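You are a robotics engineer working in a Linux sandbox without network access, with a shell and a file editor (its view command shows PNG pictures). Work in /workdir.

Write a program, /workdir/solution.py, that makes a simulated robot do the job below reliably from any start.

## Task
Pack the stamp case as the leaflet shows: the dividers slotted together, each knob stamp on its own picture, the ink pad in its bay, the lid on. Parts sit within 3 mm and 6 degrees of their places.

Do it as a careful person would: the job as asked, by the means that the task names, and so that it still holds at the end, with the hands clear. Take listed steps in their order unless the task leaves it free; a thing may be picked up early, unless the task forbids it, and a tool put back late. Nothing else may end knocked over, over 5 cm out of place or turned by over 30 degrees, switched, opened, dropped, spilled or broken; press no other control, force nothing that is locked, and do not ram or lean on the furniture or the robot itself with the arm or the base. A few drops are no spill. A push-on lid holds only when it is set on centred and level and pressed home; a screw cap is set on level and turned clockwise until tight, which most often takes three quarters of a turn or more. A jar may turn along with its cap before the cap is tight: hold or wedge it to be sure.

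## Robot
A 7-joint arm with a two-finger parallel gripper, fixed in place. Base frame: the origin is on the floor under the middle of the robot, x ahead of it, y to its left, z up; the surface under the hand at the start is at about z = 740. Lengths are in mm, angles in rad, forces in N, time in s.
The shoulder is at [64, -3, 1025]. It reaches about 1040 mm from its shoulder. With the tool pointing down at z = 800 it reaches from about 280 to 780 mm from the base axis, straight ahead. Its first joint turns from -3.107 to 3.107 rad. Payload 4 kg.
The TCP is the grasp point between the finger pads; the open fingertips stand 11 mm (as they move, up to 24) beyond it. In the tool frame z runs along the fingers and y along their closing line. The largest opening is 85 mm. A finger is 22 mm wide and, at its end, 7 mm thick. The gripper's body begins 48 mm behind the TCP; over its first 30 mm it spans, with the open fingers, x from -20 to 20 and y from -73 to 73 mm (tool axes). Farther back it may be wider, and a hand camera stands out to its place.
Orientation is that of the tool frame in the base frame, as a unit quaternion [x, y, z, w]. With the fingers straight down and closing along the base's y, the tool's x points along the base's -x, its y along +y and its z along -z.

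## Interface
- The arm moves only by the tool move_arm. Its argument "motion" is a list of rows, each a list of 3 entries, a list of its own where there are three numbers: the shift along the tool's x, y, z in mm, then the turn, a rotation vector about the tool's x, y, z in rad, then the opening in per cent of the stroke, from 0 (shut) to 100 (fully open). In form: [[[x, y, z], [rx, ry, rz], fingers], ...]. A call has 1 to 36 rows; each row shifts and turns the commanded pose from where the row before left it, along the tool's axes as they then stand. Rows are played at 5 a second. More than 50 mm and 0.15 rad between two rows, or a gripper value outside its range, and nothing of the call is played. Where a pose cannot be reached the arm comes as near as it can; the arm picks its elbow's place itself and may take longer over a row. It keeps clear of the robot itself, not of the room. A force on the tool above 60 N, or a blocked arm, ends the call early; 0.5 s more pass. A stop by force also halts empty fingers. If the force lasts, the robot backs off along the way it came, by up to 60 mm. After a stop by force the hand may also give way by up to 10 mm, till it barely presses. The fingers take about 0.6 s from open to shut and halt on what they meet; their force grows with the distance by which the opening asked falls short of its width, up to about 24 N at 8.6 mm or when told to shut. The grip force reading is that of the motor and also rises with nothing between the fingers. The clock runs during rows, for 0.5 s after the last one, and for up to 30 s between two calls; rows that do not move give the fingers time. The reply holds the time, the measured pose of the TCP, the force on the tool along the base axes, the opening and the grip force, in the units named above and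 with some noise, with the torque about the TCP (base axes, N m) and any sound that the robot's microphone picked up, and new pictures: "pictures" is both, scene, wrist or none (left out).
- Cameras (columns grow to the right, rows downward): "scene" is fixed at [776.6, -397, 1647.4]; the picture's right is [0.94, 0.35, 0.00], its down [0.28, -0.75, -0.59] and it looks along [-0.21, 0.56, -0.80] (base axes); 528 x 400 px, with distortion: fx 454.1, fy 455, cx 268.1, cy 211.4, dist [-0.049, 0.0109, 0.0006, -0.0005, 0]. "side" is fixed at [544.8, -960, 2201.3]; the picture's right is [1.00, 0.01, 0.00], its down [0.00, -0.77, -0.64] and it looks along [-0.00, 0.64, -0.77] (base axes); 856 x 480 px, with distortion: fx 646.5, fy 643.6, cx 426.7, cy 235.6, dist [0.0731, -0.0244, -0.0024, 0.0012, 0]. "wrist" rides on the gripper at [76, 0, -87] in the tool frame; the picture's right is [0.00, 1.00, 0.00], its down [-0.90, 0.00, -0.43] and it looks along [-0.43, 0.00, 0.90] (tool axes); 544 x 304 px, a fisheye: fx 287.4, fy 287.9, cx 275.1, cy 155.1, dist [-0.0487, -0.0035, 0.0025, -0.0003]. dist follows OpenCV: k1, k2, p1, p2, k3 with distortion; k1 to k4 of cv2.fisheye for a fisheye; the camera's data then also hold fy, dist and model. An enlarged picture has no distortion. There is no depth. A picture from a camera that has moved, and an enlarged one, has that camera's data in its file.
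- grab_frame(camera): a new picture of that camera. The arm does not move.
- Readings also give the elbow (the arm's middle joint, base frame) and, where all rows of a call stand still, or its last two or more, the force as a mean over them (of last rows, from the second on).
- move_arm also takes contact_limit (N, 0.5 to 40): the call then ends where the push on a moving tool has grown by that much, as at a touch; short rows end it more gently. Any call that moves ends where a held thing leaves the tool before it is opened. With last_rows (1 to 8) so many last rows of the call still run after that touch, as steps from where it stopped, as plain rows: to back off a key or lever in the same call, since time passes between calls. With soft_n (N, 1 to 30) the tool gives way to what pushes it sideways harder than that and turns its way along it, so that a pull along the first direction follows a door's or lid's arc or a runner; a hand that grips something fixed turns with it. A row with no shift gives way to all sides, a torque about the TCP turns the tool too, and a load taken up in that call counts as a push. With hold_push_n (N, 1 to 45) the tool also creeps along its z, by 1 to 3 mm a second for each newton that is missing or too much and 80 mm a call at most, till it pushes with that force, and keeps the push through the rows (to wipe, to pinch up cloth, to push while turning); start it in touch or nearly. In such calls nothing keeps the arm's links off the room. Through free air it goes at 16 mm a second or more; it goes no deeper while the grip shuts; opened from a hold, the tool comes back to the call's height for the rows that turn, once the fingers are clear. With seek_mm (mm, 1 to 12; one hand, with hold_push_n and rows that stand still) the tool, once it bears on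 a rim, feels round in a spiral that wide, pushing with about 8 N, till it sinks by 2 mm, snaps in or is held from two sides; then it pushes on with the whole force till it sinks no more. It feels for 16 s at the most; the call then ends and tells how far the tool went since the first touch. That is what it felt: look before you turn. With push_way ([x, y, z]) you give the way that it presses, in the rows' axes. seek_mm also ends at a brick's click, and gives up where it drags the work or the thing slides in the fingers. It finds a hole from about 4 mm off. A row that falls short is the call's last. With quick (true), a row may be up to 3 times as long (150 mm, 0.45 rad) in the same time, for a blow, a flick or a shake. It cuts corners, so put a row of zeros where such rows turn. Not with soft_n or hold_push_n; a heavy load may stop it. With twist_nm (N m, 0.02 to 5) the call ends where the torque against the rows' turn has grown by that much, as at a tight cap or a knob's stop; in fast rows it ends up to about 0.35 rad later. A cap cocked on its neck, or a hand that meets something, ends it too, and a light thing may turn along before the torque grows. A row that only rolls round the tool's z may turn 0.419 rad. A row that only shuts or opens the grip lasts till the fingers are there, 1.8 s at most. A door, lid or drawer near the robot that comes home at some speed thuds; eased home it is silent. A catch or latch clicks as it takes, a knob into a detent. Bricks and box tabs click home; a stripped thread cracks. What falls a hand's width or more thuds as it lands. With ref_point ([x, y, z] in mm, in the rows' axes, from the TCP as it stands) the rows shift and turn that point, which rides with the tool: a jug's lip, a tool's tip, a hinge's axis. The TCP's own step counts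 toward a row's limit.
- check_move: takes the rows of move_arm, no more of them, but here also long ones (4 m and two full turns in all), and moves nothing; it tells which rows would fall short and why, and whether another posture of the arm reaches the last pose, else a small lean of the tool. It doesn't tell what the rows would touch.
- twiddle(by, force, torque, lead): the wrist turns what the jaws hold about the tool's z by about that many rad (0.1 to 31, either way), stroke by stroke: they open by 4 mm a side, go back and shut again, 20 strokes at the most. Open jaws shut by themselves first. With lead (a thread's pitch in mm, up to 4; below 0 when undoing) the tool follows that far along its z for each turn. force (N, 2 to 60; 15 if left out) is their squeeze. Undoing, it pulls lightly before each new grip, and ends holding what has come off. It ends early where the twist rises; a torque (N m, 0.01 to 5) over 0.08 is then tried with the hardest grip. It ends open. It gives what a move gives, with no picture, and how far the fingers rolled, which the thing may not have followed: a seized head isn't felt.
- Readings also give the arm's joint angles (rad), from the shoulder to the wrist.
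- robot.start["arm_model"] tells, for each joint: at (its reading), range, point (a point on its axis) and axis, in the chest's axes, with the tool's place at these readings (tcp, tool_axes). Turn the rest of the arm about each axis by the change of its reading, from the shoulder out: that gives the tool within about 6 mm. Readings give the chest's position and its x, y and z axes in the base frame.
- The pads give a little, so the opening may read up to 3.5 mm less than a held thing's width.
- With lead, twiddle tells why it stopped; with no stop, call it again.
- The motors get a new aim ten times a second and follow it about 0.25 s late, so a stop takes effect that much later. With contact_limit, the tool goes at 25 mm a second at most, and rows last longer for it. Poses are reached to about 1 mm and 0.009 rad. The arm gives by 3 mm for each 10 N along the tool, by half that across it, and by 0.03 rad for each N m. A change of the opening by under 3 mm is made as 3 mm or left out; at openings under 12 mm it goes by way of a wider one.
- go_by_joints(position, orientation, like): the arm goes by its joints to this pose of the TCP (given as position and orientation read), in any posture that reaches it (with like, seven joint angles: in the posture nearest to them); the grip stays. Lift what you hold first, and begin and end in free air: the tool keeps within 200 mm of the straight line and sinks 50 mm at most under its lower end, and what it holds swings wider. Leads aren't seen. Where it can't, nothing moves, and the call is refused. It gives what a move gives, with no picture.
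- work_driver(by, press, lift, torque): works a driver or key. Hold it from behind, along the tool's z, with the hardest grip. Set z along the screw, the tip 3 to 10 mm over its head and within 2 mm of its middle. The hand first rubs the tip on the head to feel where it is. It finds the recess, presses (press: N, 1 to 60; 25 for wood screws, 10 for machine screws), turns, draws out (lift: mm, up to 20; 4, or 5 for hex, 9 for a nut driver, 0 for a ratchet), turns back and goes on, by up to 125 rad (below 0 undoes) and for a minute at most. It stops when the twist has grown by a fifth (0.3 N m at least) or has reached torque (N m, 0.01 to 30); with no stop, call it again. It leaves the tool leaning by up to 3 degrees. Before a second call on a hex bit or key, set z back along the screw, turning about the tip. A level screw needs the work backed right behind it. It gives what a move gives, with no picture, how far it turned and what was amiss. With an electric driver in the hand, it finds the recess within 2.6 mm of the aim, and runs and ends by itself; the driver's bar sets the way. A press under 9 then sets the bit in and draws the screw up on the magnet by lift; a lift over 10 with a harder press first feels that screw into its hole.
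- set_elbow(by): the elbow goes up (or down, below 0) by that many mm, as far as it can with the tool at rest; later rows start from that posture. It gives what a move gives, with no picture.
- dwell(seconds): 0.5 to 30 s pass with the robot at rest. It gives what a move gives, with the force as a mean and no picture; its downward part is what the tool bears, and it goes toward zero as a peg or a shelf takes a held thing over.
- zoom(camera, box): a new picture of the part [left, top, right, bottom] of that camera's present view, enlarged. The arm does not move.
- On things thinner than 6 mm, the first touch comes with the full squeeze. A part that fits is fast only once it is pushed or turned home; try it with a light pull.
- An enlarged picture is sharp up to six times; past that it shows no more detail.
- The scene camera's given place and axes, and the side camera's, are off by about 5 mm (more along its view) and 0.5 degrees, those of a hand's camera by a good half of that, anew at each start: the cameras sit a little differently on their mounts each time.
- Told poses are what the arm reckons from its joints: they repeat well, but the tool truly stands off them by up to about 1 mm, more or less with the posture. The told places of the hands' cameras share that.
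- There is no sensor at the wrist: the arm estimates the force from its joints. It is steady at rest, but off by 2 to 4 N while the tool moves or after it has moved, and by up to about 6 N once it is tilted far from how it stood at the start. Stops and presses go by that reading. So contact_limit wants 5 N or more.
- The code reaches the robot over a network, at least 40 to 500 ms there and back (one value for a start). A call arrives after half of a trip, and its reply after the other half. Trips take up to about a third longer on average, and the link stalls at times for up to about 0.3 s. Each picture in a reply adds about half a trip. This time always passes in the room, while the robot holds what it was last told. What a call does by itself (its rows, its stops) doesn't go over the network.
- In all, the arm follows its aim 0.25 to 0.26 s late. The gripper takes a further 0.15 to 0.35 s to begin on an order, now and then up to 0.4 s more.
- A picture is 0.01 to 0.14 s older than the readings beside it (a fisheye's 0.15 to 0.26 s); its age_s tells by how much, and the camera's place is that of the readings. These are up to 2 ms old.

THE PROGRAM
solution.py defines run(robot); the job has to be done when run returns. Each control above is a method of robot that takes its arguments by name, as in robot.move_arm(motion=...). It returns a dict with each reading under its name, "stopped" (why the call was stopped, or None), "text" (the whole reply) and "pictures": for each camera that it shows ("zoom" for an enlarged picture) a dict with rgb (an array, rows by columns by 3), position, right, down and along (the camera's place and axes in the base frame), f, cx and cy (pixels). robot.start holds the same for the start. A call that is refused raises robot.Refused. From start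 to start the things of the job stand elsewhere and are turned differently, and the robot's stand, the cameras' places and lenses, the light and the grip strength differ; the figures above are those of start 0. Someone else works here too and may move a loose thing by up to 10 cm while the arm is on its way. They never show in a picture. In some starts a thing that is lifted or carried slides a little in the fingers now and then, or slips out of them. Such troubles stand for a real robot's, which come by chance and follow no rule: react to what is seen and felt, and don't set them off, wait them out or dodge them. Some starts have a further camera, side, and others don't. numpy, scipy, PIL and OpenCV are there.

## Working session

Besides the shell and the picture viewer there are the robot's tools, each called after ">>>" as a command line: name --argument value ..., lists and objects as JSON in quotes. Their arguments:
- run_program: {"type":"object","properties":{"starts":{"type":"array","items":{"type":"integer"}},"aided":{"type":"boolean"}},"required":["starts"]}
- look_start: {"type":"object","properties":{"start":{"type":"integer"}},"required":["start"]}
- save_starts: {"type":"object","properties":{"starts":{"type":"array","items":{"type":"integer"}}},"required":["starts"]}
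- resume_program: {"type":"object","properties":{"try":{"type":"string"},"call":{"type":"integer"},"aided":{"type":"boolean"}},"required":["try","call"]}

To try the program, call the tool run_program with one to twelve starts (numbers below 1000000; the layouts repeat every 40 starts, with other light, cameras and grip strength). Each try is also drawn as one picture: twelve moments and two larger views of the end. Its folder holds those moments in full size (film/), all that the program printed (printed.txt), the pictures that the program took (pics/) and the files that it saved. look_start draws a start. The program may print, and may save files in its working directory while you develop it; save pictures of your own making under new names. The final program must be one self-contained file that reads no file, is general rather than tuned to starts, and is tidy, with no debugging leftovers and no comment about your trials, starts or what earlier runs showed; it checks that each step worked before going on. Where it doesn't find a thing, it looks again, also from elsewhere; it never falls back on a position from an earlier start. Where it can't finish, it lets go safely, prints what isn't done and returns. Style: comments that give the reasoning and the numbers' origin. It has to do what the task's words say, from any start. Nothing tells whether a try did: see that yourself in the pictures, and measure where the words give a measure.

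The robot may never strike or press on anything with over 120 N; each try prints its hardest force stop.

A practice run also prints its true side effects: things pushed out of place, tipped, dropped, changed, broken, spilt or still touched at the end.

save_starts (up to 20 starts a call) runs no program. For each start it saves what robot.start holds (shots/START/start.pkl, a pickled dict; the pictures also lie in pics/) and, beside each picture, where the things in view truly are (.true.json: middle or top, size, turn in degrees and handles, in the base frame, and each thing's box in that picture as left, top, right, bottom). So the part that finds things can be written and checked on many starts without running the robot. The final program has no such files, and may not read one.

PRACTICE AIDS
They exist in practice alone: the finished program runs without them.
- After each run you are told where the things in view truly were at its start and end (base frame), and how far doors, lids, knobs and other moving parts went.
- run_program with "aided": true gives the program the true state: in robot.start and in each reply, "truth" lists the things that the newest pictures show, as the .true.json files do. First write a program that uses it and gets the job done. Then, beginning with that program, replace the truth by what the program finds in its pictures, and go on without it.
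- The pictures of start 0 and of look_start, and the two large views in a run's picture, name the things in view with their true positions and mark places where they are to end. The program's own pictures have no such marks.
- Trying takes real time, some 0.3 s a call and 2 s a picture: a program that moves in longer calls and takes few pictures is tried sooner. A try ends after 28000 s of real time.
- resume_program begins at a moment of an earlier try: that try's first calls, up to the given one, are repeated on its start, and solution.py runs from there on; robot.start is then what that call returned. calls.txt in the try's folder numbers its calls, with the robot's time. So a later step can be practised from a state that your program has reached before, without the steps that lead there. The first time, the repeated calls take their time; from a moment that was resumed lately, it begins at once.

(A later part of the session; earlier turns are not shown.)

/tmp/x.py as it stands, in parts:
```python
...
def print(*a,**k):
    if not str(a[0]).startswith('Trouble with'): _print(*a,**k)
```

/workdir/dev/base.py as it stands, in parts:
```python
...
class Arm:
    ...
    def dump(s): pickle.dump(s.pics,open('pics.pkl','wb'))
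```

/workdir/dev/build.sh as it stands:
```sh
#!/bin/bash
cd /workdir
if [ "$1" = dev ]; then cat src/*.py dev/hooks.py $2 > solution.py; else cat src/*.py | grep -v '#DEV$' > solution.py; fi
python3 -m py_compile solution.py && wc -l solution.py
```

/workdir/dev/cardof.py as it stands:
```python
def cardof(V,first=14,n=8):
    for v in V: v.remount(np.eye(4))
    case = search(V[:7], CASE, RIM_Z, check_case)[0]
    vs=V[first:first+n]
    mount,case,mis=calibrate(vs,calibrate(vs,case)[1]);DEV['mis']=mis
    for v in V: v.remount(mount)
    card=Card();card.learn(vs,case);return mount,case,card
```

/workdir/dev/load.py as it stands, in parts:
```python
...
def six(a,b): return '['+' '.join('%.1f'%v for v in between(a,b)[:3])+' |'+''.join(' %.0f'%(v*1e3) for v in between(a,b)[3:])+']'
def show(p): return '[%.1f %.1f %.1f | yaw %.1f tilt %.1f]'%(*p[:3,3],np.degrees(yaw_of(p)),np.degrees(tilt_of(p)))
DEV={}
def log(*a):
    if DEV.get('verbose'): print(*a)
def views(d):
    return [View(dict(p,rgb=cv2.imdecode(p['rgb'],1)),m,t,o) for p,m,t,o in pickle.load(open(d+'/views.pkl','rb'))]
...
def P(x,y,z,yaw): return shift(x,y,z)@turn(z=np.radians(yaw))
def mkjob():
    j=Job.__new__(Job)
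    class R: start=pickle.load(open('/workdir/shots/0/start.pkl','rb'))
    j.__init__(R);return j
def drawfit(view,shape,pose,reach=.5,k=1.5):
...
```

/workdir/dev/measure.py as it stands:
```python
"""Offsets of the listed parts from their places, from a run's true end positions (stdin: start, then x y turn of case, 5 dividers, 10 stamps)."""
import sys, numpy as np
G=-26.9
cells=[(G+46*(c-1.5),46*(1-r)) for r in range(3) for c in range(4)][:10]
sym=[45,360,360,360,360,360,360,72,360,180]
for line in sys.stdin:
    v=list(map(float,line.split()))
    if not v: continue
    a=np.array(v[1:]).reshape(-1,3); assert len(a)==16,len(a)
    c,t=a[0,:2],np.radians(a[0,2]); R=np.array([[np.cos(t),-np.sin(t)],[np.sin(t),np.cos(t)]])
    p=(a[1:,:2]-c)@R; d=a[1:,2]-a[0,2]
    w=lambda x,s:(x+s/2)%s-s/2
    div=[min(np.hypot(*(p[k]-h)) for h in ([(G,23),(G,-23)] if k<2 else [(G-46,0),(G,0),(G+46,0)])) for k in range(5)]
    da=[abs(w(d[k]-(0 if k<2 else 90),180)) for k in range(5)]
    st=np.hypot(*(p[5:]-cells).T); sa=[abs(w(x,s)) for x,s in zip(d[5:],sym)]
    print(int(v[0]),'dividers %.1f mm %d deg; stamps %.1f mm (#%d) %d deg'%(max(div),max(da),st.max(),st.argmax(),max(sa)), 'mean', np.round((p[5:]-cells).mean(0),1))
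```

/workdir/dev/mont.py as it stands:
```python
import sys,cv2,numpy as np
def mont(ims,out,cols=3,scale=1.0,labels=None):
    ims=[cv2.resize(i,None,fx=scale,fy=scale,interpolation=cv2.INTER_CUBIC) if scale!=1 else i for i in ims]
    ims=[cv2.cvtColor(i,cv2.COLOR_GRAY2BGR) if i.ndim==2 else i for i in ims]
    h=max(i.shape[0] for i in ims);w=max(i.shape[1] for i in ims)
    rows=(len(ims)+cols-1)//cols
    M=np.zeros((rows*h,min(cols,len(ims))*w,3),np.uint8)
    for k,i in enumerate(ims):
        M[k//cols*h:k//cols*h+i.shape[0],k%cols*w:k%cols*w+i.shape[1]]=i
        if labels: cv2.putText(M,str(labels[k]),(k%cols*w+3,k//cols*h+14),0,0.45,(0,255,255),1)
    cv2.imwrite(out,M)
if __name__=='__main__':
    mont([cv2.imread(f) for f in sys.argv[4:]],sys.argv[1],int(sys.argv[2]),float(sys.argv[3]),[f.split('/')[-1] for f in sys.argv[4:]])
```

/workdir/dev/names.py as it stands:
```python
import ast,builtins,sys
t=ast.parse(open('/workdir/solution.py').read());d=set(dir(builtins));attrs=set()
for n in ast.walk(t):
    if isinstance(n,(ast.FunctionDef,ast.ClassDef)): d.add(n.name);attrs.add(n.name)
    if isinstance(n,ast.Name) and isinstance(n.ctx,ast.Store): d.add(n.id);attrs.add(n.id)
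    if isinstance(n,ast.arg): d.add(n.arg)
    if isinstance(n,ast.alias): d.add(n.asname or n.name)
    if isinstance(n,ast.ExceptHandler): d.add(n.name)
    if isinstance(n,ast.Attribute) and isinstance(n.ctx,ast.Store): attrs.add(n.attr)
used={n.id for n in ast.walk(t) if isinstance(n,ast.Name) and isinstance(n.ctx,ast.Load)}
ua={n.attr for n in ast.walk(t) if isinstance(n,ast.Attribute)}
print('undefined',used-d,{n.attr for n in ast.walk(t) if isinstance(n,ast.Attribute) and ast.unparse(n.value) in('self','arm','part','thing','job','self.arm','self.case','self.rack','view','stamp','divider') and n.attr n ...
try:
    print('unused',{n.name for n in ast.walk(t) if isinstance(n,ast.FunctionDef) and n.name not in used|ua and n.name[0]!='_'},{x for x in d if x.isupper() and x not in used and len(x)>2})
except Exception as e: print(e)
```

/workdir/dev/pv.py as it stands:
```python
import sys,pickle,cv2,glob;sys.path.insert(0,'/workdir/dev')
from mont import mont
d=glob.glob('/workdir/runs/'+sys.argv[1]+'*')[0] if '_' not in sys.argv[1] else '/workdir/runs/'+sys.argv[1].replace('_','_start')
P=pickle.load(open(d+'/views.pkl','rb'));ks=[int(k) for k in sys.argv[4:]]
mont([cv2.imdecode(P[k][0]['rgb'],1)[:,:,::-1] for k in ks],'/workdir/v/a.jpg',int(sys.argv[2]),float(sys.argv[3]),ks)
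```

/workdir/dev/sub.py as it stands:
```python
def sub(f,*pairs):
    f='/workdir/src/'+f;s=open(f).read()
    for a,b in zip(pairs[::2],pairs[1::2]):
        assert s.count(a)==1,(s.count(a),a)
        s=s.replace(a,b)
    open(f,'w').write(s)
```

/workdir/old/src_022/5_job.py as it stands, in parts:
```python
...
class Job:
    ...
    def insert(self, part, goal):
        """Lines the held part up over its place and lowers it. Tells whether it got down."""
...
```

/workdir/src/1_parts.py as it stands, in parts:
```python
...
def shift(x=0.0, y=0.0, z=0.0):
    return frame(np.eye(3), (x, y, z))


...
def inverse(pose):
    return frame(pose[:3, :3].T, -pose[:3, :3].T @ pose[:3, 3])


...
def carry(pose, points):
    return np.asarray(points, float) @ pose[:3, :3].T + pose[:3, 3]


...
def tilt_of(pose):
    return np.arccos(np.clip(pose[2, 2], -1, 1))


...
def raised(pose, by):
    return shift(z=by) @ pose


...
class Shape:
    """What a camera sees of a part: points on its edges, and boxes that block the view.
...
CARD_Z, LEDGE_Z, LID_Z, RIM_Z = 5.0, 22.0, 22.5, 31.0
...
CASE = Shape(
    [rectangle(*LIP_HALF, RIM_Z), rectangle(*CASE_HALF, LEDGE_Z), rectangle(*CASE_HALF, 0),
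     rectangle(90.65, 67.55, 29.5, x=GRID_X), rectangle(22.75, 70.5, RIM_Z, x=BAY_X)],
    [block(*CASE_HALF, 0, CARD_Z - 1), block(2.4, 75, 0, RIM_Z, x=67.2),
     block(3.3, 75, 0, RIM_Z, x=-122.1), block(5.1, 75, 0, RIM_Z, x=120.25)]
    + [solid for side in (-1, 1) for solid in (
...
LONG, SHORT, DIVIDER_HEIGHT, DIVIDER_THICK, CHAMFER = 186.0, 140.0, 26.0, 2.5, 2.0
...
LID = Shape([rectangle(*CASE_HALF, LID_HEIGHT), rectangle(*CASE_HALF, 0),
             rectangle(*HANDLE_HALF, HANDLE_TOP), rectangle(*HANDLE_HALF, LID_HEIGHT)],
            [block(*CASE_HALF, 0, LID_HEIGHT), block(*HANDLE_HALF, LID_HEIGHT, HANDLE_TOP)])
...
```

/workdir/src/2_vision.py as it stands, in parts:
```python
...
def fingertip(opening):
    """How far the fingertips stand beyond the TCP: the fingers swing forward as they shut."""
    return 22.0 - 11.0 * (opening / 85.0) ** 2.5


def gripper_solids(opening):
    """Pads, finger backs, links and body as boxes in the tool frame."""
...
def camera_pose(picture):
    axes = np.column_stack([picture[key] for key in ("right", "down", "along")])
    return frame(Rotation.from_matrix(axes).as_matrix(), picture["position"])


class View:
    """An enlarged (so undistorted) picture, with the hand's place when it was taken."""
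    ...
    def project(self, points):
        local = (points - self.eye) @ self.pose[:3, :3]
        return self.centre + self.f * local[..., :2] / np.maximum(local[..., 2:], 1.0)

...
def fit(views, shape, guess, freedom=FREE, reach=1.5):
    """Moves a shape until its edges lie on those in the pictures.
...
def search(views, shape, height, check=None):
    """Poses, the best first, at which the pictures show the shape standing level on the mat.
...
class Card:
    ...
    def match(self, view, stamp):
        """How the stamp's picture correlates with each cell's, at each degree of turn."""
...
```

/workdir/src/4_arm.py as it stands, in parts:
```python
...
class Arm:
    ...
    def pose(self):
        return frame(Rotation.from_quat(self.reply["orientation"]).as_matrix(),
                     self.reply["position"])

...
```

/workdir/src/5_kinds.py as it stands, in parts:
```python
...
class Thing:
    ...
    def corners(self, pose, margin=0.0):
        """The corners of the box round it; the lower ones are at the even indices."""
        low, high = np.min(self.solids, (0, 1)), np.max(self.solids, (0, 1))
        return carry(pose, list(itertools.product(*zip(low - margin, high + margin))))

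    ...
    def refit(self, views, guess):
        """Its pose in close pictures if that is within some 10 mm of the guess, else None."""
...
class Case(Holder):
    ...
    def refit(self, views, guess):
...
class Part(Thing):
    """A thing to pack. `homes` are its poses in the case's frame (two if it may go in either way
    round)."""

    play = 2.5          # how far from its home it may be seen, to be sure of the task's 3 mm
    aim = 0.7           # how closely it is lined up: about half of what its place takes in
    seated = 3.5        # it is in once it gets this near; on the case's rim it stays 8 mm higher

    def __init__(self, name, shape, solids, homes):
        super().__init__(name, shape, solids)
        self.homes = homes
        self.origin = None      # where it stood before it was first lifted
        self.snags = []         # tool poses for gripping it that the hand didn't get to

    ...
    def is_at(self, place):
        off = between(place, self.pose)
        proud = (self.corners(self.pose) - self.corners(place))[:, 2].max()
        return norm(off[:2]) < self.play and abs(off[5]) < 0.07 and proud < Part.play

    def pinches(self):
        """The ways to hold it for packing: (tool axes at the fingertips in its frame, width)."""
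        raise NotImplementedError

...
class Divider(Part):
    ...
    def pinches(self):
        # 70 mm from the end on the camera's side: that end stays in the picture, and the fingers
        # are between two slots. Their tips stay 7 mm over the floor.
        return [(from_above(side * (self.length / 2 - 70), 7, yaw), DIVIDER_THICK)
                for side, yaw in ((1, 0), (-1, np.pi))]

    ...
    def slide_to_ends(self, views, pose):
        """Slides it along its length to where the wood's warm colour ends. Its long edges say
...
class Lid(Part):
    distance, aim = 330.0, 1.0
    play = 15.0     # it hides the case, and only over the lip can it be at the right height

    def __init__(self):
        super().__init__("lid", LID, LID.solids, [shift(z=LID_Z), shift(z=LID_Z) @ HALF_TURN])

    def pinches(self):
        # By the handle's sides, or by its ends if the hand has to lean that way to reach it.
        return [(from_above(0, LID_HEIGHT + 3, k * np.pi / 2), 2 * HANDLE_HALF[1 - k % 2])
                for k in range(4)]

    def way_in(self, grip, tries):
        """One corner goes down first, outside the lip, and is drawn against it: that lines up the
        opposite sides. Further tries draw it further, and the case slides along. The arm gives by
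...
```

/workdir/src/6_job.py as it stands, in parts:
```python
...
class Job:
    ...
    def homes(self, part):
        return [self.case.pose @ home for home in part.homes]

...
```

```bash
cd /workdir && cat > dev/clean.py <<'E'
"""Loads the pictures of a clean-build try (exec after load.py)."""
def clean_views(d):
    j=mkjob(); V={}
    for f in sorted(glob.glob(d+'/pics/*_zoom.json'),key=lambda f:int(f.split('/')[-1].split('_')[0])):
        p={k:np.array(v) if isinstance(v,list) else v for k,v in json.load(open(f)).items()}
        p['rgb']=cv2.imread(f[:-4]+'png')[:,:,::-1]
        V[int(f.split('/')[-1].split('_')[0])]=View(p,np.eye(4),camera_pose(p)@inverse(j.arm.camera),85)
    return V
E
cat > /tmp/a.py <<'E'
exec(open('/workdir/dev/load.py').read()); exec(open('/workdir/dev/cardof.py').read()); exec(open('/workdir/dev/clean.py').read())
V=clean_views('runs/042_start313')
mount,case,card=cardof(list(V.values())); print(six(np.eye(4),mount),show(case),DEV['mis'])
lid=Lid(); home=P(613,273,747,-44)@shift(z=LID_Z)
ims=[]
for a,b in ((707,709),(791,793),(871,873)):
    p=lid.refit([V[a],V[b]],home); print(a,six(home,p),'corner z',(lid.corners(p)-lid.corners(home))[::2,2])
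    for k in (a,b):
        q,s=fit([V[k]],LID,p); print('    single',k,six(home,q),round(s,2))
    if a==707: ims=[drawfit(V[k],LID,p) for k in (a,b)]
cv2.imwrite('v/a.jpg',np.hstack(ims))
# the case as the last glance before the lid saw it
j=mkjob(); j.case.shape=Shape([CASE.edges]+card.outlines,CASE.solids); j.case.pose=P(613,273,747,-44)
for part in j.parts[:-1]: part.pose=j.case.pose@part.homes[0]; j.case.contents.append(part)
for k in (673,676,679,682,685,690,772,854):
    p=j.case.refit([V[k]],j.case.pose); print('case',k,None if p is None else six(j.case.pose,p))
E
python /tmp/a.py
```

```text
[1.7 -0.8 3.5 | 1 1 3] [614.2 268.3 748.2 | yaw -45.0 tilt 0.2] 0.4229633675221261
707 [0.1 0.0 3.3 | -1 3 -13] corner z [3.78 3.64 2.96 2.82]
    single 707 [-0.5 -0.2 2.3 | -1 8 -15] 0.86
    single 709 [0.5 1.2 1.0 | 1 4 -12] 0.97
791 [-0.3 0.9 3.1 | 1 3 -14] corner z [3.36 3.53 2.63 2.8 ]
    single 791 [-1.2 0.5 2.2 | -1 7 -16] 0.87
    single 793 [0.1 1.8 1.1 | 1 2 -14] 0.97
871 [0.2 1.7 2.3 | 1 1 -16] corner z [2.25 2.44 2.09 2.28]
    single 871 [-0.6 1.5 2.1 | 0 8 -17] 0.86
    single 873 [0.4 2.3 1.0 | 0 0 -16] 0.93
case 673 [0.1 0.7 1.3 | 0 0 -16]
case 676 None
case 679 [0.2 -2.9 2.1 | 0 0 -15]
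case 682 [0.8 0.2 2.0 | 0 0 -15]
case 685 [0.9 0.7 1.6 | 0 0 -16]
case 690 [-0.3 1.4 0.5 | 0 0 -12]
case 772 [-0.5 2.1 0.3 | 0 0 -13]
case 854 [-0.3 2.9 0.4 | 0 0 -13]
```

```bash
cd /workdir && cat > /tmp/b.py <<'E'
import glob,re,collections,numpy as np
half={'long':(93,1.2),'short':(70,1.2),'ink':(68,21),'lid':(132,82)}
R=collections.defaultdict(list)
for f in sorted(glob.glob('runs/03[6-9]*/log.txt')+glob.glob('runs/04*/log.txt')):
    for l in open(f):
        m=re.search(r'OFF (\w+)[^\[]*\[(.*)\]',l)
        if m:
            v=np.array(m[2].replace('|','').split(),float); k=m[1] if m[1] in half else 'stamp'
            h=half.get(k,(20,20)); proud=v[2]+abs(v[3])*h[1]/1e3+abs(v[4])*h[0]/1e3
            if np.hypot(*v[:2])<6: R[k].append((proud,np.hypot(*v[:2]),v[2],abs(v[5]),f.split('/')[1],l.strip()))
for k,r in R.items():
    a=np.array([x[:4] for x in r]); print(k,len(r),'proud mean %.2f sd %.2f max %.2f | xy mean %.2f max %.2f | z sd %.2f min %.1f max %.1f | yaw max %d'%(a[:,0].mean(),a[:,0].std(),a[:,0].max(),a[:,1].mean(),a[:,1].max(),a[:,2].std(),a[:,2].min(),a[:,2].max(),a[:,3].max()))
    for x in sorted(r,reverse=True)[:6]: print('    ',round(x[0],2),x[4],x[5])
E
python /tmp/b.py
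```

```text
long 144 proud mean -0.32 sd 0.42 max 0.89 | xy mean 0.43 max 1.70 | z sd 0.42 min -1.7 max 0.8 | yaw max 6
     0.89 041_start216 c111 v45    OFF long divider [-0.4 0.3 0.8 | 0 -1 -0]
     0.79 040_start124 c253 v90    OFF long divider [-0.3 1.1 0.6 | 0 -2 1]
     0.49 040_start124 c149 v57    OFF long divider [0.1 0.3 0.3 | 0 -2 0]
     0.4 036_start47 c243 v88    OFF long divider [-0.1 -0.1 0.4 | 1 0 -2]
     0.4 036_start52 c252 v93    OFF long divider [0.1 0.0 0.4 | 1 0 -3]
     0.4 041_start206 c141 v55    OFF long divider [0.6 0.4 0.4 | -0 -0 0]
short 108 proud mean -0.43 sd 0.36 max 0.57 | xy mean 0.97 max 1.87 | z sd 0.35 min -1.6 max 0.5 | yaw max 6
     0.57 036_start79 c188 v65    OFF short divider [1.1 0.7 0.5 | 0 1 -1]
     0.3 040_start179 c182 v65    OFF short divider [1.6 0.4 0.3 | 0 0 -1]
     0.2 041_start220 c219 v74    OFF short divider [1.1 0.5 0.2 | -0 -0 0]
     0.2 036_start79 c262 v85    OFF short divider [1.0 0.3 0.2 | -0 0 2]
     0.2 037_start31 c267 v81    OFF short divider [0.5 0.2 0.2 | -0 -0 2]
     0.17 040_start132 c272 v88    OFF short divider [1.2 -0.0 0.1 | -1 1 -0]
stamp 933 proud mean 0.12 sd 1.50 max 44.96 | xy mean 0.66 max 2.98 | z sd 0.53 min -0.9 max 13.6 | yaw max 2272
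     44.96 037_start26 c639 v198    OFF blossom stamp [-2.3 -0.3 13.6 | -1186 -382 -2272]
     1.04 040_start128 c614 v211    OFF sun stamp [-0.2 0.5 0.9 | 6 -1 -52]
     0.9 041_start214 c563 v180    OFF sun stamp [-0.8 0.2 0.9 | -0 0 -3]
     0.88 040_start139 c494 v157    OFF diamond stamp [1.2 -0.5 0.8 | 1 -3 -0]
     0.86 041_start210 c613 v211    OFF lightning stamp [1.2 -0.1 0.8 | -1 -2 -17]
     0.82 040_start121 c545 v185    OFF apple stamp [0.0 0.7 0.7 | -2 4 -2]
ink 77 proud mean 0.15 sd 0.98 max 7.84 | xy mean 0.60 max 5.22 | z sd 0.59 min -1.0 max 3.7 | yaw max 7
     7.84 037_start31 c1020 v304    OFF ink pad [-5.2 0.5 3.7 | 3 60 1]
     1.29 040_start139 c641 v215    OFF ink pad [-0.1 -0.1 0.9 | -9 3 -7]
     1.01 040_start114 c543 v171    OFF ink pad [-0.2 0.1 0.7 | -5 3 6]
     0.89 040_start124 c534 v173    OFF ink pad [0.3 0.2 0.6 | -4 -3 -0]
     0.87 036_start79 c614 v209    OFF ink pad [0.1 -0.4 0.7 | -5 -1 2]
     0.81 040_start114 c588 v200    OFF ink pad [0.1 0.1 0.5 | -5 3 6]
lid 35 proud mean 0.89 sd 0.60 max 2.39 | xy mean 0.82 max 1.41 | z sd 0.53 min -1.2 max 1.0 | yaw max 2
     2.39 041_start206 c608 v204    OFF lid [-0.2 1.1 0.6 | 9 8 1]
     1.75 036_start47 c617 v208    OFF lid [0.6 -0.8 0.8 | -10 -1 0]
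     1.63 040_start121 c590 v204    OFF lid [1.0 -0.2 0.1 | 17 1 0]
     1.61 040_start179 c610 v204    OFF lid [0.4 -0.5 0.9 | 7 -1 2]
     1.59 040_start139 c659 v219    OFF lid [0.4 0.4 0.8 | 8 1 0]
     1.46 041_start210 c659 v234    OFF lid [-0.1 0.6 0.7 | 6 -2 -2]
```

```bash
cd /workdir && python - <<'E'
import sys; sys.path.insert(0,'dev')
from sub import sub
sub('5_kinds.py',
"""    aim = 0.7           # how closely""",
"""    proud = 2.5         # likewise, how much too high any of its corners may be seen
    aim = 0.7           # how closely""",
"proud < Part.play","proud < self.proud",
"""    play = 15.0     # it hides the case, and only over the lip can it be at the right height
""",
"""    play = 15.0     # it hides the case, and only over the lip can it be at the right height
    # On the lip a corner is 8.5 mm too high. With no case in the picture to compare it with, the
    # arm's error can make a seated lid seem 3 mm too high.
    proud = 5.0
""")
E
dev/build.sh && python dev/names.py 2>&1 | head -1; diff runs/042_start313/solution.py solution.py
```

```text
2208 solution.py
undefined set() set()
1355a1356
>     proud = 2.5         # likewise, how much too high any of its corners may be seen
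1372c1373
<         return norm(off[:2]) < self.play and abs(off[5]) < 0.07 and proud < Part.play
---
>         return norm(off[:2]) < self.play and abs(off[5]) < 0.07 and proud < self.proud
1573a1575,1577
>     # On the lip a corner is 8.5 mm too high. With no case in the picture to compare it with, the
>     # arm's error can make a seated lid seem 3 mm too high.
>     proud = 5.0
```

```bash
cd /workdir && cat > dev/pattern.py <<'E'
import re,sys
for d in sys.argv[1:]:
    out=''
    for l in open(f'/workdir/runs/{d}/calls.txt'):
        k=l.split(None,3)[3].strip()
        out+= 'z' if k.startswith('zoom') else ('m' if k=='move_arm' else 'E')
    out=re.sub(r'm{4,}',lambda m:'(%d)'%len(m.group()),out)
    out=re.sub(r'(m?mzz){3,}',lambda m:'{%d}'%(m.group().count('zz')),out)
    out=re.sub(r'(mz){3,}',lambda m:'<%d>'%(len(m.group())//2),out)
    print(d,out)
E
python dev/pattern.py 042_start315 042_start317
python - <<'E'
import cv2,glob,json,numpy as np
# the pictures round the raindrop's failed grip: those taken close to where it stood
d='/workdir/runs/042_start317'
fs=sorted(glob.glob(d+'/pics/*_zoom.json'),key=lambda f:int(f.split('/')[-1].split('_')[0]))
t=[]
for f in fs:
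    n=int(f.split('/')[-1].split('_')[0]); p=json.load(open(f))
    if 280<n<380 and np.hypot(p['position'][0]-549,p['position'][1]-592)<150:
        im=cv2.resize(cv2.imread(f[:-4]+'png'),(330,330),interpolation=cv2.INTER_AREA); cv2.putText(im,str(n),(5,20),0,.7,(0,255,255),2); t.append(im)
t=t[:10]
while len(t)%5: t.append(t[0]*0)
cv2.imwrite('/workdir/v/a.jpg',np.vstack([np.hstack(t[i:i+5]) for i in range(0,len(t),5)]))
E
```

```text
042_start315 E<6>m<4>m<11>mEz<18>mmz(5)zz(15)zmzz<4>mmz(5)zz(8)zz(11)zz(22)zz(10)zmzz<4>mmz(5)zz(10)zz(9)zmzzm<4>mmz(6)zz(7)zmzz<4>mmz(6)zz(8)zmzzmzmzzmzmzzmmzmmEz(6)zz(7)zzmzmEz(6)zz(6)zzmzmz(7)zz(8)zzmzmz(6)zz(8)zzmzzmz(6)zz(7)zzmzmmz(5)zz(8)zzmzmz(6)zz(6)zzmzmz(6)zz(8)zzmzmmz(5)zz(7)zzmzmz(5)zz(8)zzmzmz(5)zz(7)zzmzmz(6)zz(7)zzmzmzmmz(6)zz(9)zmzzmzmz{12}mzmzzmz(6)z(8)zmz
042_start317 E<7>m<4>m<14>m<3>m<6>m<6>mmz(5)zz(9)zmzz<4>mmz(5)zz(6)zz(11)zz(19)zz(7)zmzz<4>mmEz(5)zz(12)zmmzz<4>mmz(6)zz(10)zmzz<4>mmz(6)zz(8)zmzzmzmzzmzmzzmzmz(6)zz(8)zzmzmz(6)zz(7)zzmzmz(7)z<8>(5)zz(8)zzmmzmEz(5)zz(6)zzmzmz(5)zz(7)zzmzmz(6)zz(8)zzmzmz(5)zz(11)zzmzmz(7)zz(8)zzmzmmz(6)zz(8)zzmzmz(6)zz(8)zzmzmmz(5)zz(8)zzmzmz(5)zz(7)zz<3>(5)zz(8)zmzzmzmz{12}mzmzzmz(5)z(7)zmz
```

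View /workdir/v/a.jpg

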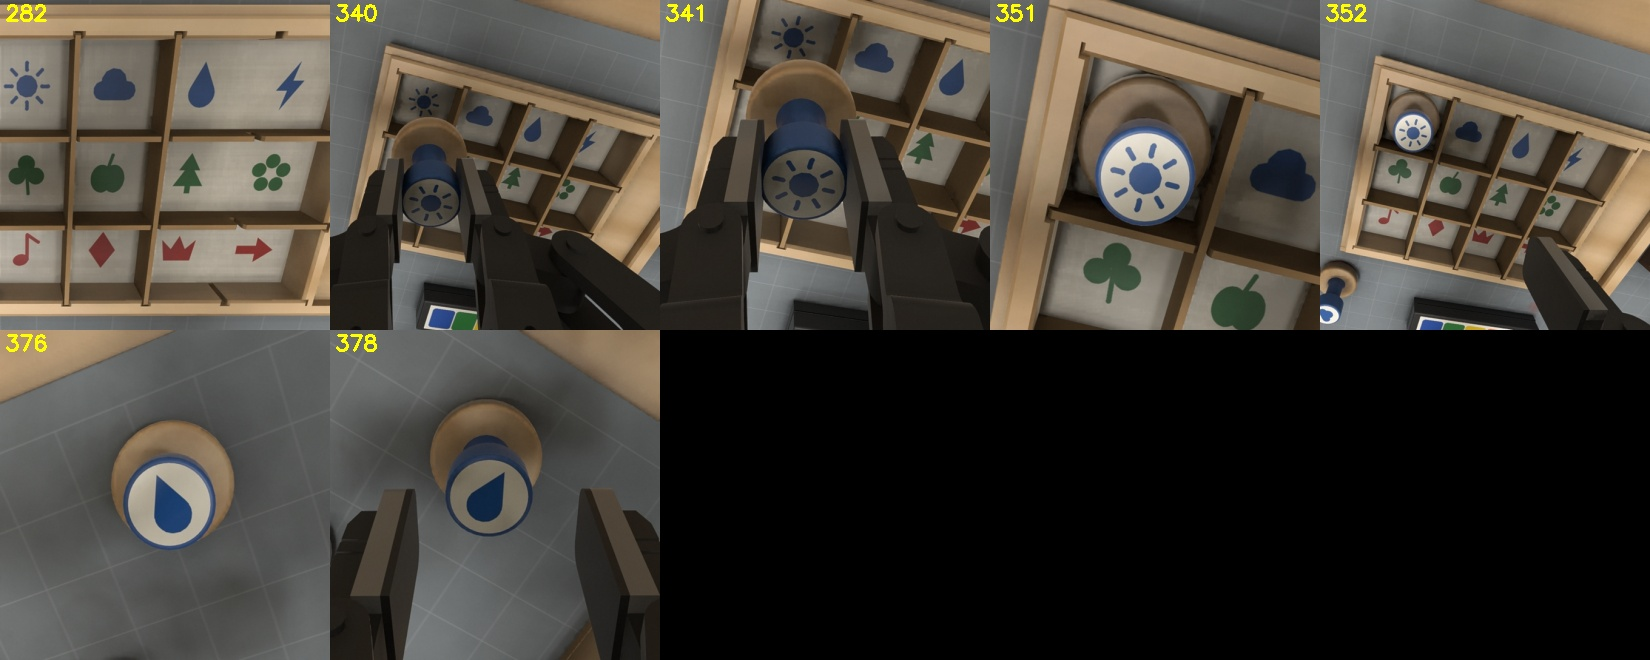

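```bash
cd /workdir && python dev/pv.py 041_start217 4 0.9 42 44 46 48 57 41 43 45
```

```text
Traceback (most recent call last):
  File "/workdir/dev/pv.py", line 4, in <module>
    P=pickle.load(open(d+'/views.pkl','rb'));ks=[int(k) for k in sys.argv[4:]]
                  ~~~~^^^^^^^^^^^^^^^^^^^^^
FileNotFoundError: [Errno 2] No such file or directory: '/workdir/runs/041_startstart217/views.pkl'
```

View /workdir/v/a.jpg

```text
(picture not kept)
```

```bash
cd /workdir && python dev/pv.py 041_217 4 0.9 42 44 46 58 && sed -n '/^def divider_shape/,/^$/p;/^def divider_top/,/^$/p' src/1_parts.py && grep -n "DIVIDER_HEIGHT,\|^LONG\|CHAMFER =" src/1_parts.py | head && sed -n '/^def slide_to_edges/,/^def search/p' src/2_vision.py | head -75
```

```text
def divider_top(length, z=DIVIDER_HEIGHT, y=0.0, step=2.0):
    """The outline of a divider's top edge, with the short cross edges sampled densely."""
    cuts = [x + side * 2.8 for x in (-PITCH, 0, PITCH) for side in (-1, 1) if length == LONG]
    ends, half = [-length / 2] + cuts + [length / 2], DIVIDER_THICK / 2
    edges = []
    for a, b in zip(ends[::2], ends[1::2]):
        edges += [line((a, y + s, z), (b, y + s, z), step) for s in (-half, half)]
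        edges += [line((x, y - half / 2, z), (x, y + half / 2, z), step / 8) for x in (a, b)]
    return np.vstack(edges)

def divider_shape(length):
    x, half = length / 2, DIVIDER_THICK / 2
    faces = [line((-x, y, 0), (x, y, 0)) for y in (-half, half)]
    faces += [line((end, y, 0), (end, y, DIVIDER_HEIGHT)) for end in (-x, x) for y in (-half, half)]
    faces += [line((end, -half / 2, CHAMFER), (end, half / 2, CHAMFER), 0.25) for end in (-x, x)]
    return Shape([divider_top(length)] + faces, [block(x, half + 0.09, 0, DIVIDER_HEIGHT)])

169:LONG, SHORT, DIVIDER_HEIGHT, DIVIDER_THICK, CHAMFER = 186.0, 140.0, 26.0, 2.5, 2.0
172:def divider_top(length, z=DIVIDER_HEIGHT, y=0.0, step=2.0):
def slide_to_edges(views, shape, pose, reach, lengthwise=1.0):
    """Tries all shifts and turns in the shape's plane up to `reach` (along its x, up to the share
    `lengthwise` of that). Parallel edges would trap a fit that only went downhill."""
    steps = np.linspace(-reach, reach, 2 * int(min(reach / 0.5, 12)) + 1)
    lever = max(norm(shape.points[:, :2]).max(), 40.0)
    tries = np.array([(lengthwise * x, y, 0, 0, 0, a / lever)
                      for x in steps for y in steps for a in steps[::2] * 0.7], np.float32)
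    merit = -1e-3 * norm(tries)
    for scan in scan_edges(views, shape, pose, 2 * reach):
        worth = ndimage.gaussian_filter1d(np.minimum(scan.strength, 0.1), 0.6 * scan.scale, axis=1)
        for slope, row in zip(scan.slope, worth):
            merit += np.interp(tries @ slope, scan.offsets, row)
    return pose @ nudge(tries[merit.argmax()])


# How far a fit may stray from its first guess: x, y, z and the turns about them.
LEVEL = np.array([10, 10, 2, 0.002, 0.002, 0.1])
FREE = np.array([10, 10, 10, 0.2, 0.2, 0.2])


def fit(views, shape, guess, freedom=FREE, reach=1.5):
    """Moves a shape until its edges lie on those in the pictures.

    Returns the pose and the share of its visible edge points that have found an edge.
    """
    pose, share = guess, 0.0
    for narrowing in (1.0, 0.7, 0.5, 0.35, 0.35):
        scans = scan_edges(views, shape, pose, reach)
        if sum(len(scan.index) for scan in scans) < min(0.15 * len(shape.points), 50):
            return pose, 0.0
        slope = np.vstack([scan.slope for scan in scans])
        offset = np.concatenate([scan.nearest(reach * narrowing) for scan in scans])
        offset = np.nan_to_num(offset, nan=1e3)
        slack = np.concatenate([np.full(len(scan.index), max(0.6, 0.5 * reach * narrowing
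                                                             * scan.scale)) for scan in scans])
        step, strayed = np.zeros(6), between(guess, pose)
        for _ in range(6):
            # Points on one edge err together, so about ten of them count as one measurement.
            weight = 0.1 / slack ** 2 / (1 + ((offset - slope @ step) / slack) ** 2 / 2) ** 2
            step = np.linalg.solve((slope.T * weight) @ slope + np.diag(freedom ** -2.0),
                                   (slope.T * weight) @ offset - strayed / freedom ** 2)
        pose = pose @ nudge(step)
        share = np.mean(np.abs(offset - slope @ step) < 1.5 * slack)
    return pose, share


# ---------------------------------------------------------------------------- searching

def segments(image):
    """The straight edges in a grey picture, each as its two end pixels."""
    found = cv2.createLineSegmentDetector().detect(np.uint8(image))[0]
    return np.zeros((0, 2, 2)) if found is None else found.reshape(-1, 2, 2)


def straight_directions(view, z):
    """The commonest directions of straight edges on a level, as yaws within a quarter turn."""
    ends = view.on_level(segments(view.rgb.mean(2)), z)
    way = (ends[:, 1] - ends[:, 0])[view.sees(ends.mean(1))]
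    fourfold, weight = 4 * np.arctan2(way[:, 1], way[:, 0]), np.clip(norm(way) - 15, 0, 150)
    yaws = []
    while len(yaws) < 6 and weight.sum() > 40:
        close = np.abs(wrap(fourfold[:, None] - fourfold)) < 0.1
        group = close[(close @ weight).argmax()]
        yaws.append(np.angle(np.sum((weight * np.exp(1j * fourfold))[group])) / 4)
        weight = weight * ~group
    return yaws


def search_outline(view, shape, foot_z, height):
```

View /workdir/v/a.jpg

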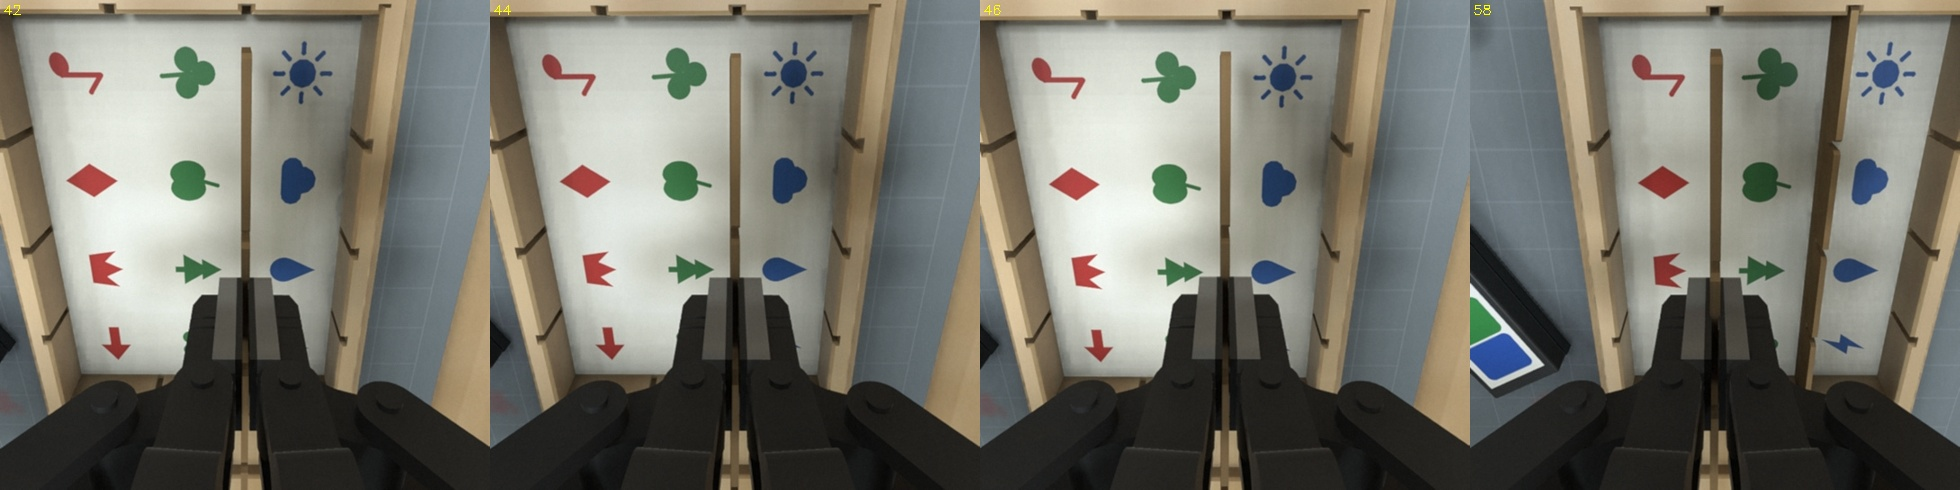

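```bash
cd /workdir && cat > dev/depths.py <<'E'
exec(open('/workdir/dev/load.py').read())
import re,os
S=[]
for d in sorted(glob.glob('runs/036_*')+glob.glob('runs/040_*')+glob.glob('runs/041_*')+glob.glob('runs/025_*')):
    if not os.path.exists(d+'/views.pkl'): continue
    Pk=pickle.load(open(d+'/views.pkl','rb')); L=open(d+'/log.txt').read().split('\n')
    for i,l in enumerate(L):
        m=re.match(r'c\d+ v(\d+) +in hand (long|short) divider',l)
        if m:
            r=re.search(r'refit \S+ \[(\S+) (\S+) (\S+) \| yaw (\S+)',L[i-1])
            if not r: continue
            down=next((x for x in L[i:] if ' down ' in x or 'FAIL' in x),'')
            z=re.search(r'down \[\S+ \S+ (\S+)',down)
            S.append((d[5:],int(m[1]),m[2],P(*map(float,r.groups())),Pk[int(m[1])],float(z[1]) if z else None))
pickle.dump(S,open('/tmp/held.pkl','wb')); print(len(S))
E
python dev/depths.py; cat > /tmp/c.py <<'E'
exec(open('/workdir/dev/load.py').read())
S=pickle.load(open('/tmp/held.pkl','rb'))
D={'long':Divider(LONG,np.eye(4)),'short':Divider(SHORT,np.eye(4))}
res=[]
for name,k,kind,guess,(p,m,t,o),down in S:
    v=[View(dict(p,rgb=cv2.imdecode(p['rgb'],1)),m,t,o)]; dv=D[kind]; row=[]
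    for dz in (0,-4,-8,-12,-16):
        pose=dv.slide_to_ends(v,raised(guess,dz))
        q,s=fit(v,dv.shape,pose,np.array([1,3,2,0.002,0.002,0.05]),reach=1)
        row.append((s,q[2,3]-guess[2,3]))
    res.append((name,k,kind,down,row))
    best=max(row)
    if abs(best[1])>2.5 or (down or 0)>6.5: print(name,k,kind,'down',down,' '.join('%.2f@%.1f'%r for r in row))
for kind in D:
    a=np.array([[r[0] for r in x[4]] for x in res if x[2]==kind and x[3] is not None and x[3]<6.5]); print(kind,len(a),a.mean(0),a.min(0),a.max(0))
E
python /tmp/c.py
```

```text
229
025_start11 77 short down 23.5 0.94@0.3 0.94@-3.7 0.81@-7.5 0.71@-11.4 0.65@-15.3
025_start11 79 short down 21.4 0.98@0.2 0.95@-3.4 0.83@-7.3 0.74@-11.2 0.64@-15.7
025_start11 91 short down 24.1 1.00@0.2 0.97@-3.5 0.88@-7.3 0.72@-11.3 0.60@-15.6
025_start12 67 short down 2.1 0.85@-0.1 0.89@-3.7 0.88@-7.5 0.76@-11.4 0.67@-15.6
025_start12 77 short down 0.5 0.97@-0.1 0.97@-3.8 0.86@-7.7 0.71@-11.6 0.67@-15.4
025_start13 77 short down -1.3 0.99@0.5 1.00@-3.1 0.93@-7.1 0.69@-11.5 0.58@-15.9
025_start14 109 short down -1.2 0.96@0.5 0.98@-3.4 0.88@-7.4 0.64@-11.4 0.64@-15.6
025_start17 43 long down 23.1 0.99@0.6 0.88@-3.5 0.89@-10.0 0.88@-10.2 0.62@-15.5
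025_start17 45 long down 0.2 0.80@0.3 0.82@-4.7 0.74@-8.5 0.70@-11.4 0.78@-16.1
025_start17 81 short down -0.8 0.98@-0.1 0.99@-3.6 0.98@-7.3 0.88@-11.2 0.74@-15.5
025_start17 91 short down -1.4 0.99@0.1 0.99@-3.4 0.97@-7.1 0.79@-11.3 0.66@-15.0
025_start18 79 short down -0.0 0.94@-0.0 0.94@-3.5 0.98@-7.1 0.81@-11.3 0.65@-15.5
025_start18 89 short down -0.2 0.95@0.1 0.97@-3.5 0.96@-7.3 0.73@-11.4 0.65@-15.6
025_start20 66 short down -0.3 0.99@0.1 1.00@-3.4 0.98@-7.2 0.85@-11.2 0.64@-15.5
025_start20 76 short down 1.1 0.95@0.1 0.99@-3.4 0.99@-7.2 0.73@-11.2 0.64@-15.3
025_start47 68 short down -1.1 0.82@-0.2 0.84@-3.7 0.84@-7.4 0.78@-11.3 0.59@-15.4
025_start47 78 short down -0.9 0.82@0.3 0.84@-3.3 0.87@-7.2 0.70@-11.9 0.54@-15.6
025_start77 41 long down -2.0 0.74@-0.9 0.79@-2.8 0.80@-8.0 0.75@-11.3 0.55@-16.1
036_start47 72 short down 1.5 0.87@0.2 0.87@-3.5 0.82@-7.4 0.71@-11.3 0.57@-15.7
036_start47 82 short down 1.7 0.81@0.1 0.83@-3.6 0.83@-7.4 0.76@-11.4 0.57@-15.7
036_start52 84 short down 2.0 0.88@0.2 0.90@-3.5 0.83@-7.3 0.84@-11.3 0.70@-15.3
036_start60 61 short down 1.5 0.83@-0.0 0.88@-3.5 0.93@-7.3 0.58@-11.7 0.55@-15.8
036_start60 71 short down 2.5 0.88@0.0 0.88@-3.4 0.95@-7.2 0.59@-11.6 0.55@-15.7
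036_start60 81 short down 2.9 0.80@-0.1 0.88@-3.5 0.83@-7.4 0.58@-11.5 0.54@-15.7
036_start70 62 short down 1.9 0.98@-0.2 0.99@-3.7 0.97@-7.5 0.97@-11.3 0.66@-15.5
036_start70 72 short down 2.7 0.95@-0.2 0.99@-3.8 1.00@-7.4 0.95@-11.4 0.58@-15.7
036_start70 82 short down 2.2 0.90@-0.1 0.94@-3.7 0.96@-7.6 0.86@-11.6 0.55@-15.9
036_start79 62 short down 2.2 0.82@0.4 0.86@-3.5 0.62@-7.3 0.66@-11.7 0.62@-15.7
036_start79 72 short down 1.5 0.81@0.6 0.85@-3.4 0.66@-7.6 0.64@-11.7 0.59@-15.7
036_start79 82 short down 1.8 0.86@0.3 0.88@-3.4 0.84@-7.3 0.57@-11.6 0.59@-15.7
036_start96 64 short down 3.4 0.96@-0.2 0.97@-3.6 0.94@-7.1 0.84@-11.2 0.64@-15.4
036_start96 84 short down 2.3 0.94@0.1 0.94@-3.4 0.91@-7.2 0.67@-11.5 0.58@-15.6
040_start109 72 short down 1.9 0.85@0.2 0.88@-3.4 0.84@-7.3 0.70@-11.5 0.64@-15.7
040_start114 82 short down 1.8 0.87@0.2 0.88@-3.6 0.83@-7.4 0.77@-10.7 0.61@-15.5
040_start115 68 short down 25.2 0.95@-0.0 0.97@-3.3 0.98@-6.9 0.79@-11.2 0.64@-15.6
040_start115 80 short down 5.1 0.97@-0.4 0.98@-3.6 0.99@-7.1 0.98@-11.0 0.73@-15.3
040_start115 90 short down 2.4 0.99@0.1 1.00@-3.2 0.99@-6.8 0.77@-11.2 0.63@-15.7
040_start116 62 short down 1.8 0.97@0.1 0.97@-3.4 0.93@-7.2 0.74@-11.3 0.60@-15.5
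040_start122 62 short down 16.7 0.88@0.5 0.89@-3.2 0.76@-7.3 0.70@-11.5 0.55@-15.7
040_start122 64 short down 16.7 0.91@0.6 0.80@-3.6 0.72@-7.7 0.70@-11.8 0.70@-15.8
040_start122 66 short down 17.0 0.94@0.6 0.81@-3.5 0.73@-7.6 0.71@-11.7 0.73@-15.8
040_start122 78 short down 7.6 0.94@0.5 0.93@-3.2 0.75@-7.3 0.67@-11.5 0.59@-15.6
040_start122 88 short down 8.2 0.90@0.7 0.83@-3.2 0.70@-7.4 0.58@-11.6 0.53@-15.7
040_start123 62 short down 2.0 0.98@0.1 0.98@-3.4 0.99@-7.1 0.83@-11.2 0.63@-15.6
040_start128 62 short down 2.0 0.97@0.2 0.98@-3.4 0.92@-7.2 0.75@-11.1 0.68@-15.5
040_start132 75 short down 1.8 0.98@-0.0 0.98@-3.5 0.99@-7.2 0.83@-11.3 0.69@-15.5
040_start139 74 short down 27.7 0.97@0.1 0.97@-3.5 0.96@-7.2 0.82@-11.3 0.67@-15.6
040_start139 76 short down 6.0 0.92@0.0 0.93@-3.5 0.89@-7.2 0.70@-11.3 0.56@-16.9
040_start139 86 short down 26.7 1.00@0.3 1.00@-3.3 0.81@-7.2 0.75@-11.5 0.70@-15.1
040_start179 62 short down 2.2 0.99@0.2 0.99@-3.1 1.00@-6.8 0.75@-11.2 0.61@-16.4
040_start179 72 short down 2.7 0.99@0.2 1.00@-3.2 0.99@-6.9 0.80@-11.1 0.60@-16.8
040_start179 82 short down 2.4 0.99@0.4 0.99@-2.9 0.95@-6.9 0.69@-11.3 0.50@-16.3
041_start200 62 short down 2.4 0.94@0.4 0.94@-3.2 0.78@-7.4 0.63@-11.7 0.65@-15.8
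041_start200 82 short down 2.4 0.98@0.6 1.00@-3.2 0.84@-7.4 0.70@-11.6 0.65@-15.7
041_start209 75 short down 2.2 0.99@0.1 0.99@-3.3 0.93@-6.9 0.66@-11.4 0.64@-15.7
041_start210 52 long down 1.6 0.76@0.9 0.76@-3.3 0.72@-7.6 0.77@-10.3 0.44@-16.0
041_start210 72 short down 2.6 0.77@-0.1 0.80@-3.6 0.77@-7.3 0.60@-11.4 0.48@-16.1
041_start213 54 long down 2.2 0.91@0.2 0.83@-3.6 0.92@-9.2 0.83@-11.1 0.68@-15.3
041_start213 84 short down 27.1 0.95@0.1 0.94@-3.4 0.97@-7.2 0.81@-11.2 0.57@-15.7
041_start216 62 short down 2.9 0.96@-0.0 0.95@-3.5 0.97@-7.2 0.82@-11.3 0.60@-15.5
041_start216 72 short down 23.8 0.99@0.1 0.98@-3.3 0.99@-7.1 0.74@-11.3 0.65@-15.5
041_start216 74 short down 26.1 0.96@0.1 0.92@-3.4 0.91@-7.1 0.80@-11.4 0.59@-15.6
041_start216 76 short down 1.8 0.94@0.1 0.94@-3.4 0.93@-7.2 0.84@-11.3 0.65@-15.7
041_start216 89 short down 2.1 0.97@0.2 0.97@-3.3 0.96@-7.1 0.72@-11.5 0.62@-15.6
041_start217 42 long down 27.7 0.39@-0.5 0.68@-4.2 0.78@-8.4 0.79@-13.1 0.97@-16.3
041_start217 44 long down 27.7 0.74@-0.8 0.74@-4.4 0.78@-7.7 0.71@-12.1 0.71@-14.8
041_start217 46 long down 27.6 0.75@-0.5 0.75@-4.4 0.79@-7.5 0.75@-12.4 0.69@-14.7
041_start217 78 short down 2.7 0.98@-0.1 0.99@-3.6 0.99@-7.2 0.93@-11.3 0.64@-15.6
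041_start217 88 short down 1.6 0.92@-0.0 0.91@-3.6 0.95@-7.3 0.91@-11.3 0.58@-15.6
041_start218 62 short down 3.6 0.84@-0.2 0.87@-3.8 0.87@-7.3 0.75@-11.3 0.65@-15.6
041_start218 72 short down 28.9 0.87@-0.6 0.92@-4.0 0.88@-7.5 0.90@-11.2 0.76@-15.3
041_start218 74 short down 4.3 0.82@-0.2 0.86@-3.7 0.87@-7.4 0.85@-11.3 0.67@-15.6
041_start218 84 short down 3.9 0.87@0.2 0.87@-3.4 0.93@-7.1 0.77@-11.2 0.64@-15.5
041_start220 81 short down 2.5 0.78@0.5 0.79@-3.7 0.68@-7.4 0.59@-11.3 0.54@-15.6
long 86 [0.92 0.83 0.77 0.69 0.57] [0.74 0.64 0.56 0.49 0.37] [1.   0.94 0.92 0.88 0.78]
short 124 [0.92 0.91 0.87 0.72 0.6 ] [0.67 0.6  0.51 0.43 0.37] [1.   1.   1.   0.98 0.85]
```

```bash
cd /workdir && cat > /tmp/d.py <<'E'
exec(open('/workdir/dev/load.py').read()); exec(open('/workdir/dev/cardof.py').read()); exec(open('/workdir/dev/clean.py').read())
S=[]
for s in (313,315,317):
    V=clean_views(f'runs/042_start{s}'); mount,case,card=cardof(list(V.values()))
    n=0
    for k,v in V.items():
        loc=inverse(case)@v.tool
        if k-1 in V and 100<loc[2,3]<115 and abs(loc[0,0])>.99 and tilt_of(loc)>3.1 and n<5:
            n+=1
            v.screens=[(v.tool,gripper_solids(2.4))]
            dv=Divider(LONG,np.eye(4)); pinch,w=dv.pinches()[0]; guess=v.tool@inverse(pinch@shift(z=-fingertip(w)))
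            row=[]
            for dz in (0,-4,-8,-12,-16):
                pose=dv.slide_to_ends([v],raised(guess,dz))
                q,sh=fit([v],dv.shape,pose,np.array([1,3,2,0.002,0.002,0.05]),reach=1)
                row.append((sh,q[2,3]-guess[2,3]))
            print(s,k,' '.join('%.2f@%.1f'%r for r in row)); S.append((s,k,v,guess))
t=[]
for s,k,v,g in S:
    c=v.project(carry(v.tool,[[0,0,21.5]]))[0].astype(int)
    im=np.uint8(v.rgb[:400,c[0]-50:c[0]+50,::-1]).copy(); im=cv2.resize(im,None,fx=1.3,fy=1.3); cv2.putText(im,f'{s} {k}',(3,510),0,.6,(0,255,255),2); t.append(im)
cv2.imwrite('v/a.jpg',np.hstack(t))
pickle.dump([(s,k,v.__dict__,g) for s,k,v,g in S],open('/tmp/held2.pkl','wb'))
E
python /tmp/d.py
```

```text
313 116 0.94@0.4 0.86@-4.9 0.85@-8.6 0.68@-11.3 0.64@-14.6
313 135 0.88@2.1 0.87@-4.0 0.85@-7.4 0.80@-11.0 0.67@-16.6
313 151 0.80@-0.8 0.88@-5.5 0.90@-8.3 0.84@-11.4 0.73@-16.6
313 183 0.90@1.5 0.85@-3.6 0.82@-8.4 0.62@-12.7 0.51@-16.6
313 218 0.93@0.3 0.90@-3.8 0.86@-8.4 0.73@-10.5 0.61@-15.3
315 114 0.87@-0.5 0.83@-2.8 0.68@-6.4 0.56@-12.0 0.50@-15.9
315 155 0.97@1.1 0.86@-3.4 0.67@-9.6 0.70@-11.4 0.59@-15.8
315 166 0.74@-0.5 0.85@-5.0 0.81@-9.3 0.68@-11.4 0.61@-15.8
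315 180 0.83@1.5 0.88@-4.9 0.74@-8.7 0.66@-12.2 0.56@-16.2
315 207 0.92@1.1 0.82@-3.6 0.68@-9.4 0.70@-11.3 0.59@-15.9
317 118 0.89@1.3 0.81@-2.5 0.71@-8.1 0.60@-10.6 0.41@-15.8
317 153 0.92@0.6 0.81@-3.0 0.71@-8.5 0.64@-11.1 0.48@-16.3
317 162 0.93@-2.2 0.86@-3.3 0.83@-6.9 0.87@-12.6 0.65@-15.2
317 176 0.89@-2.3 0.83@-3.4 0.87@-6.7 0.85@-12.7 0.70@-15.0
317 199 0.94@0.3 0.83@-3.6 0.68@-9.0 0.64@-10.3 0.40@-16.1
```

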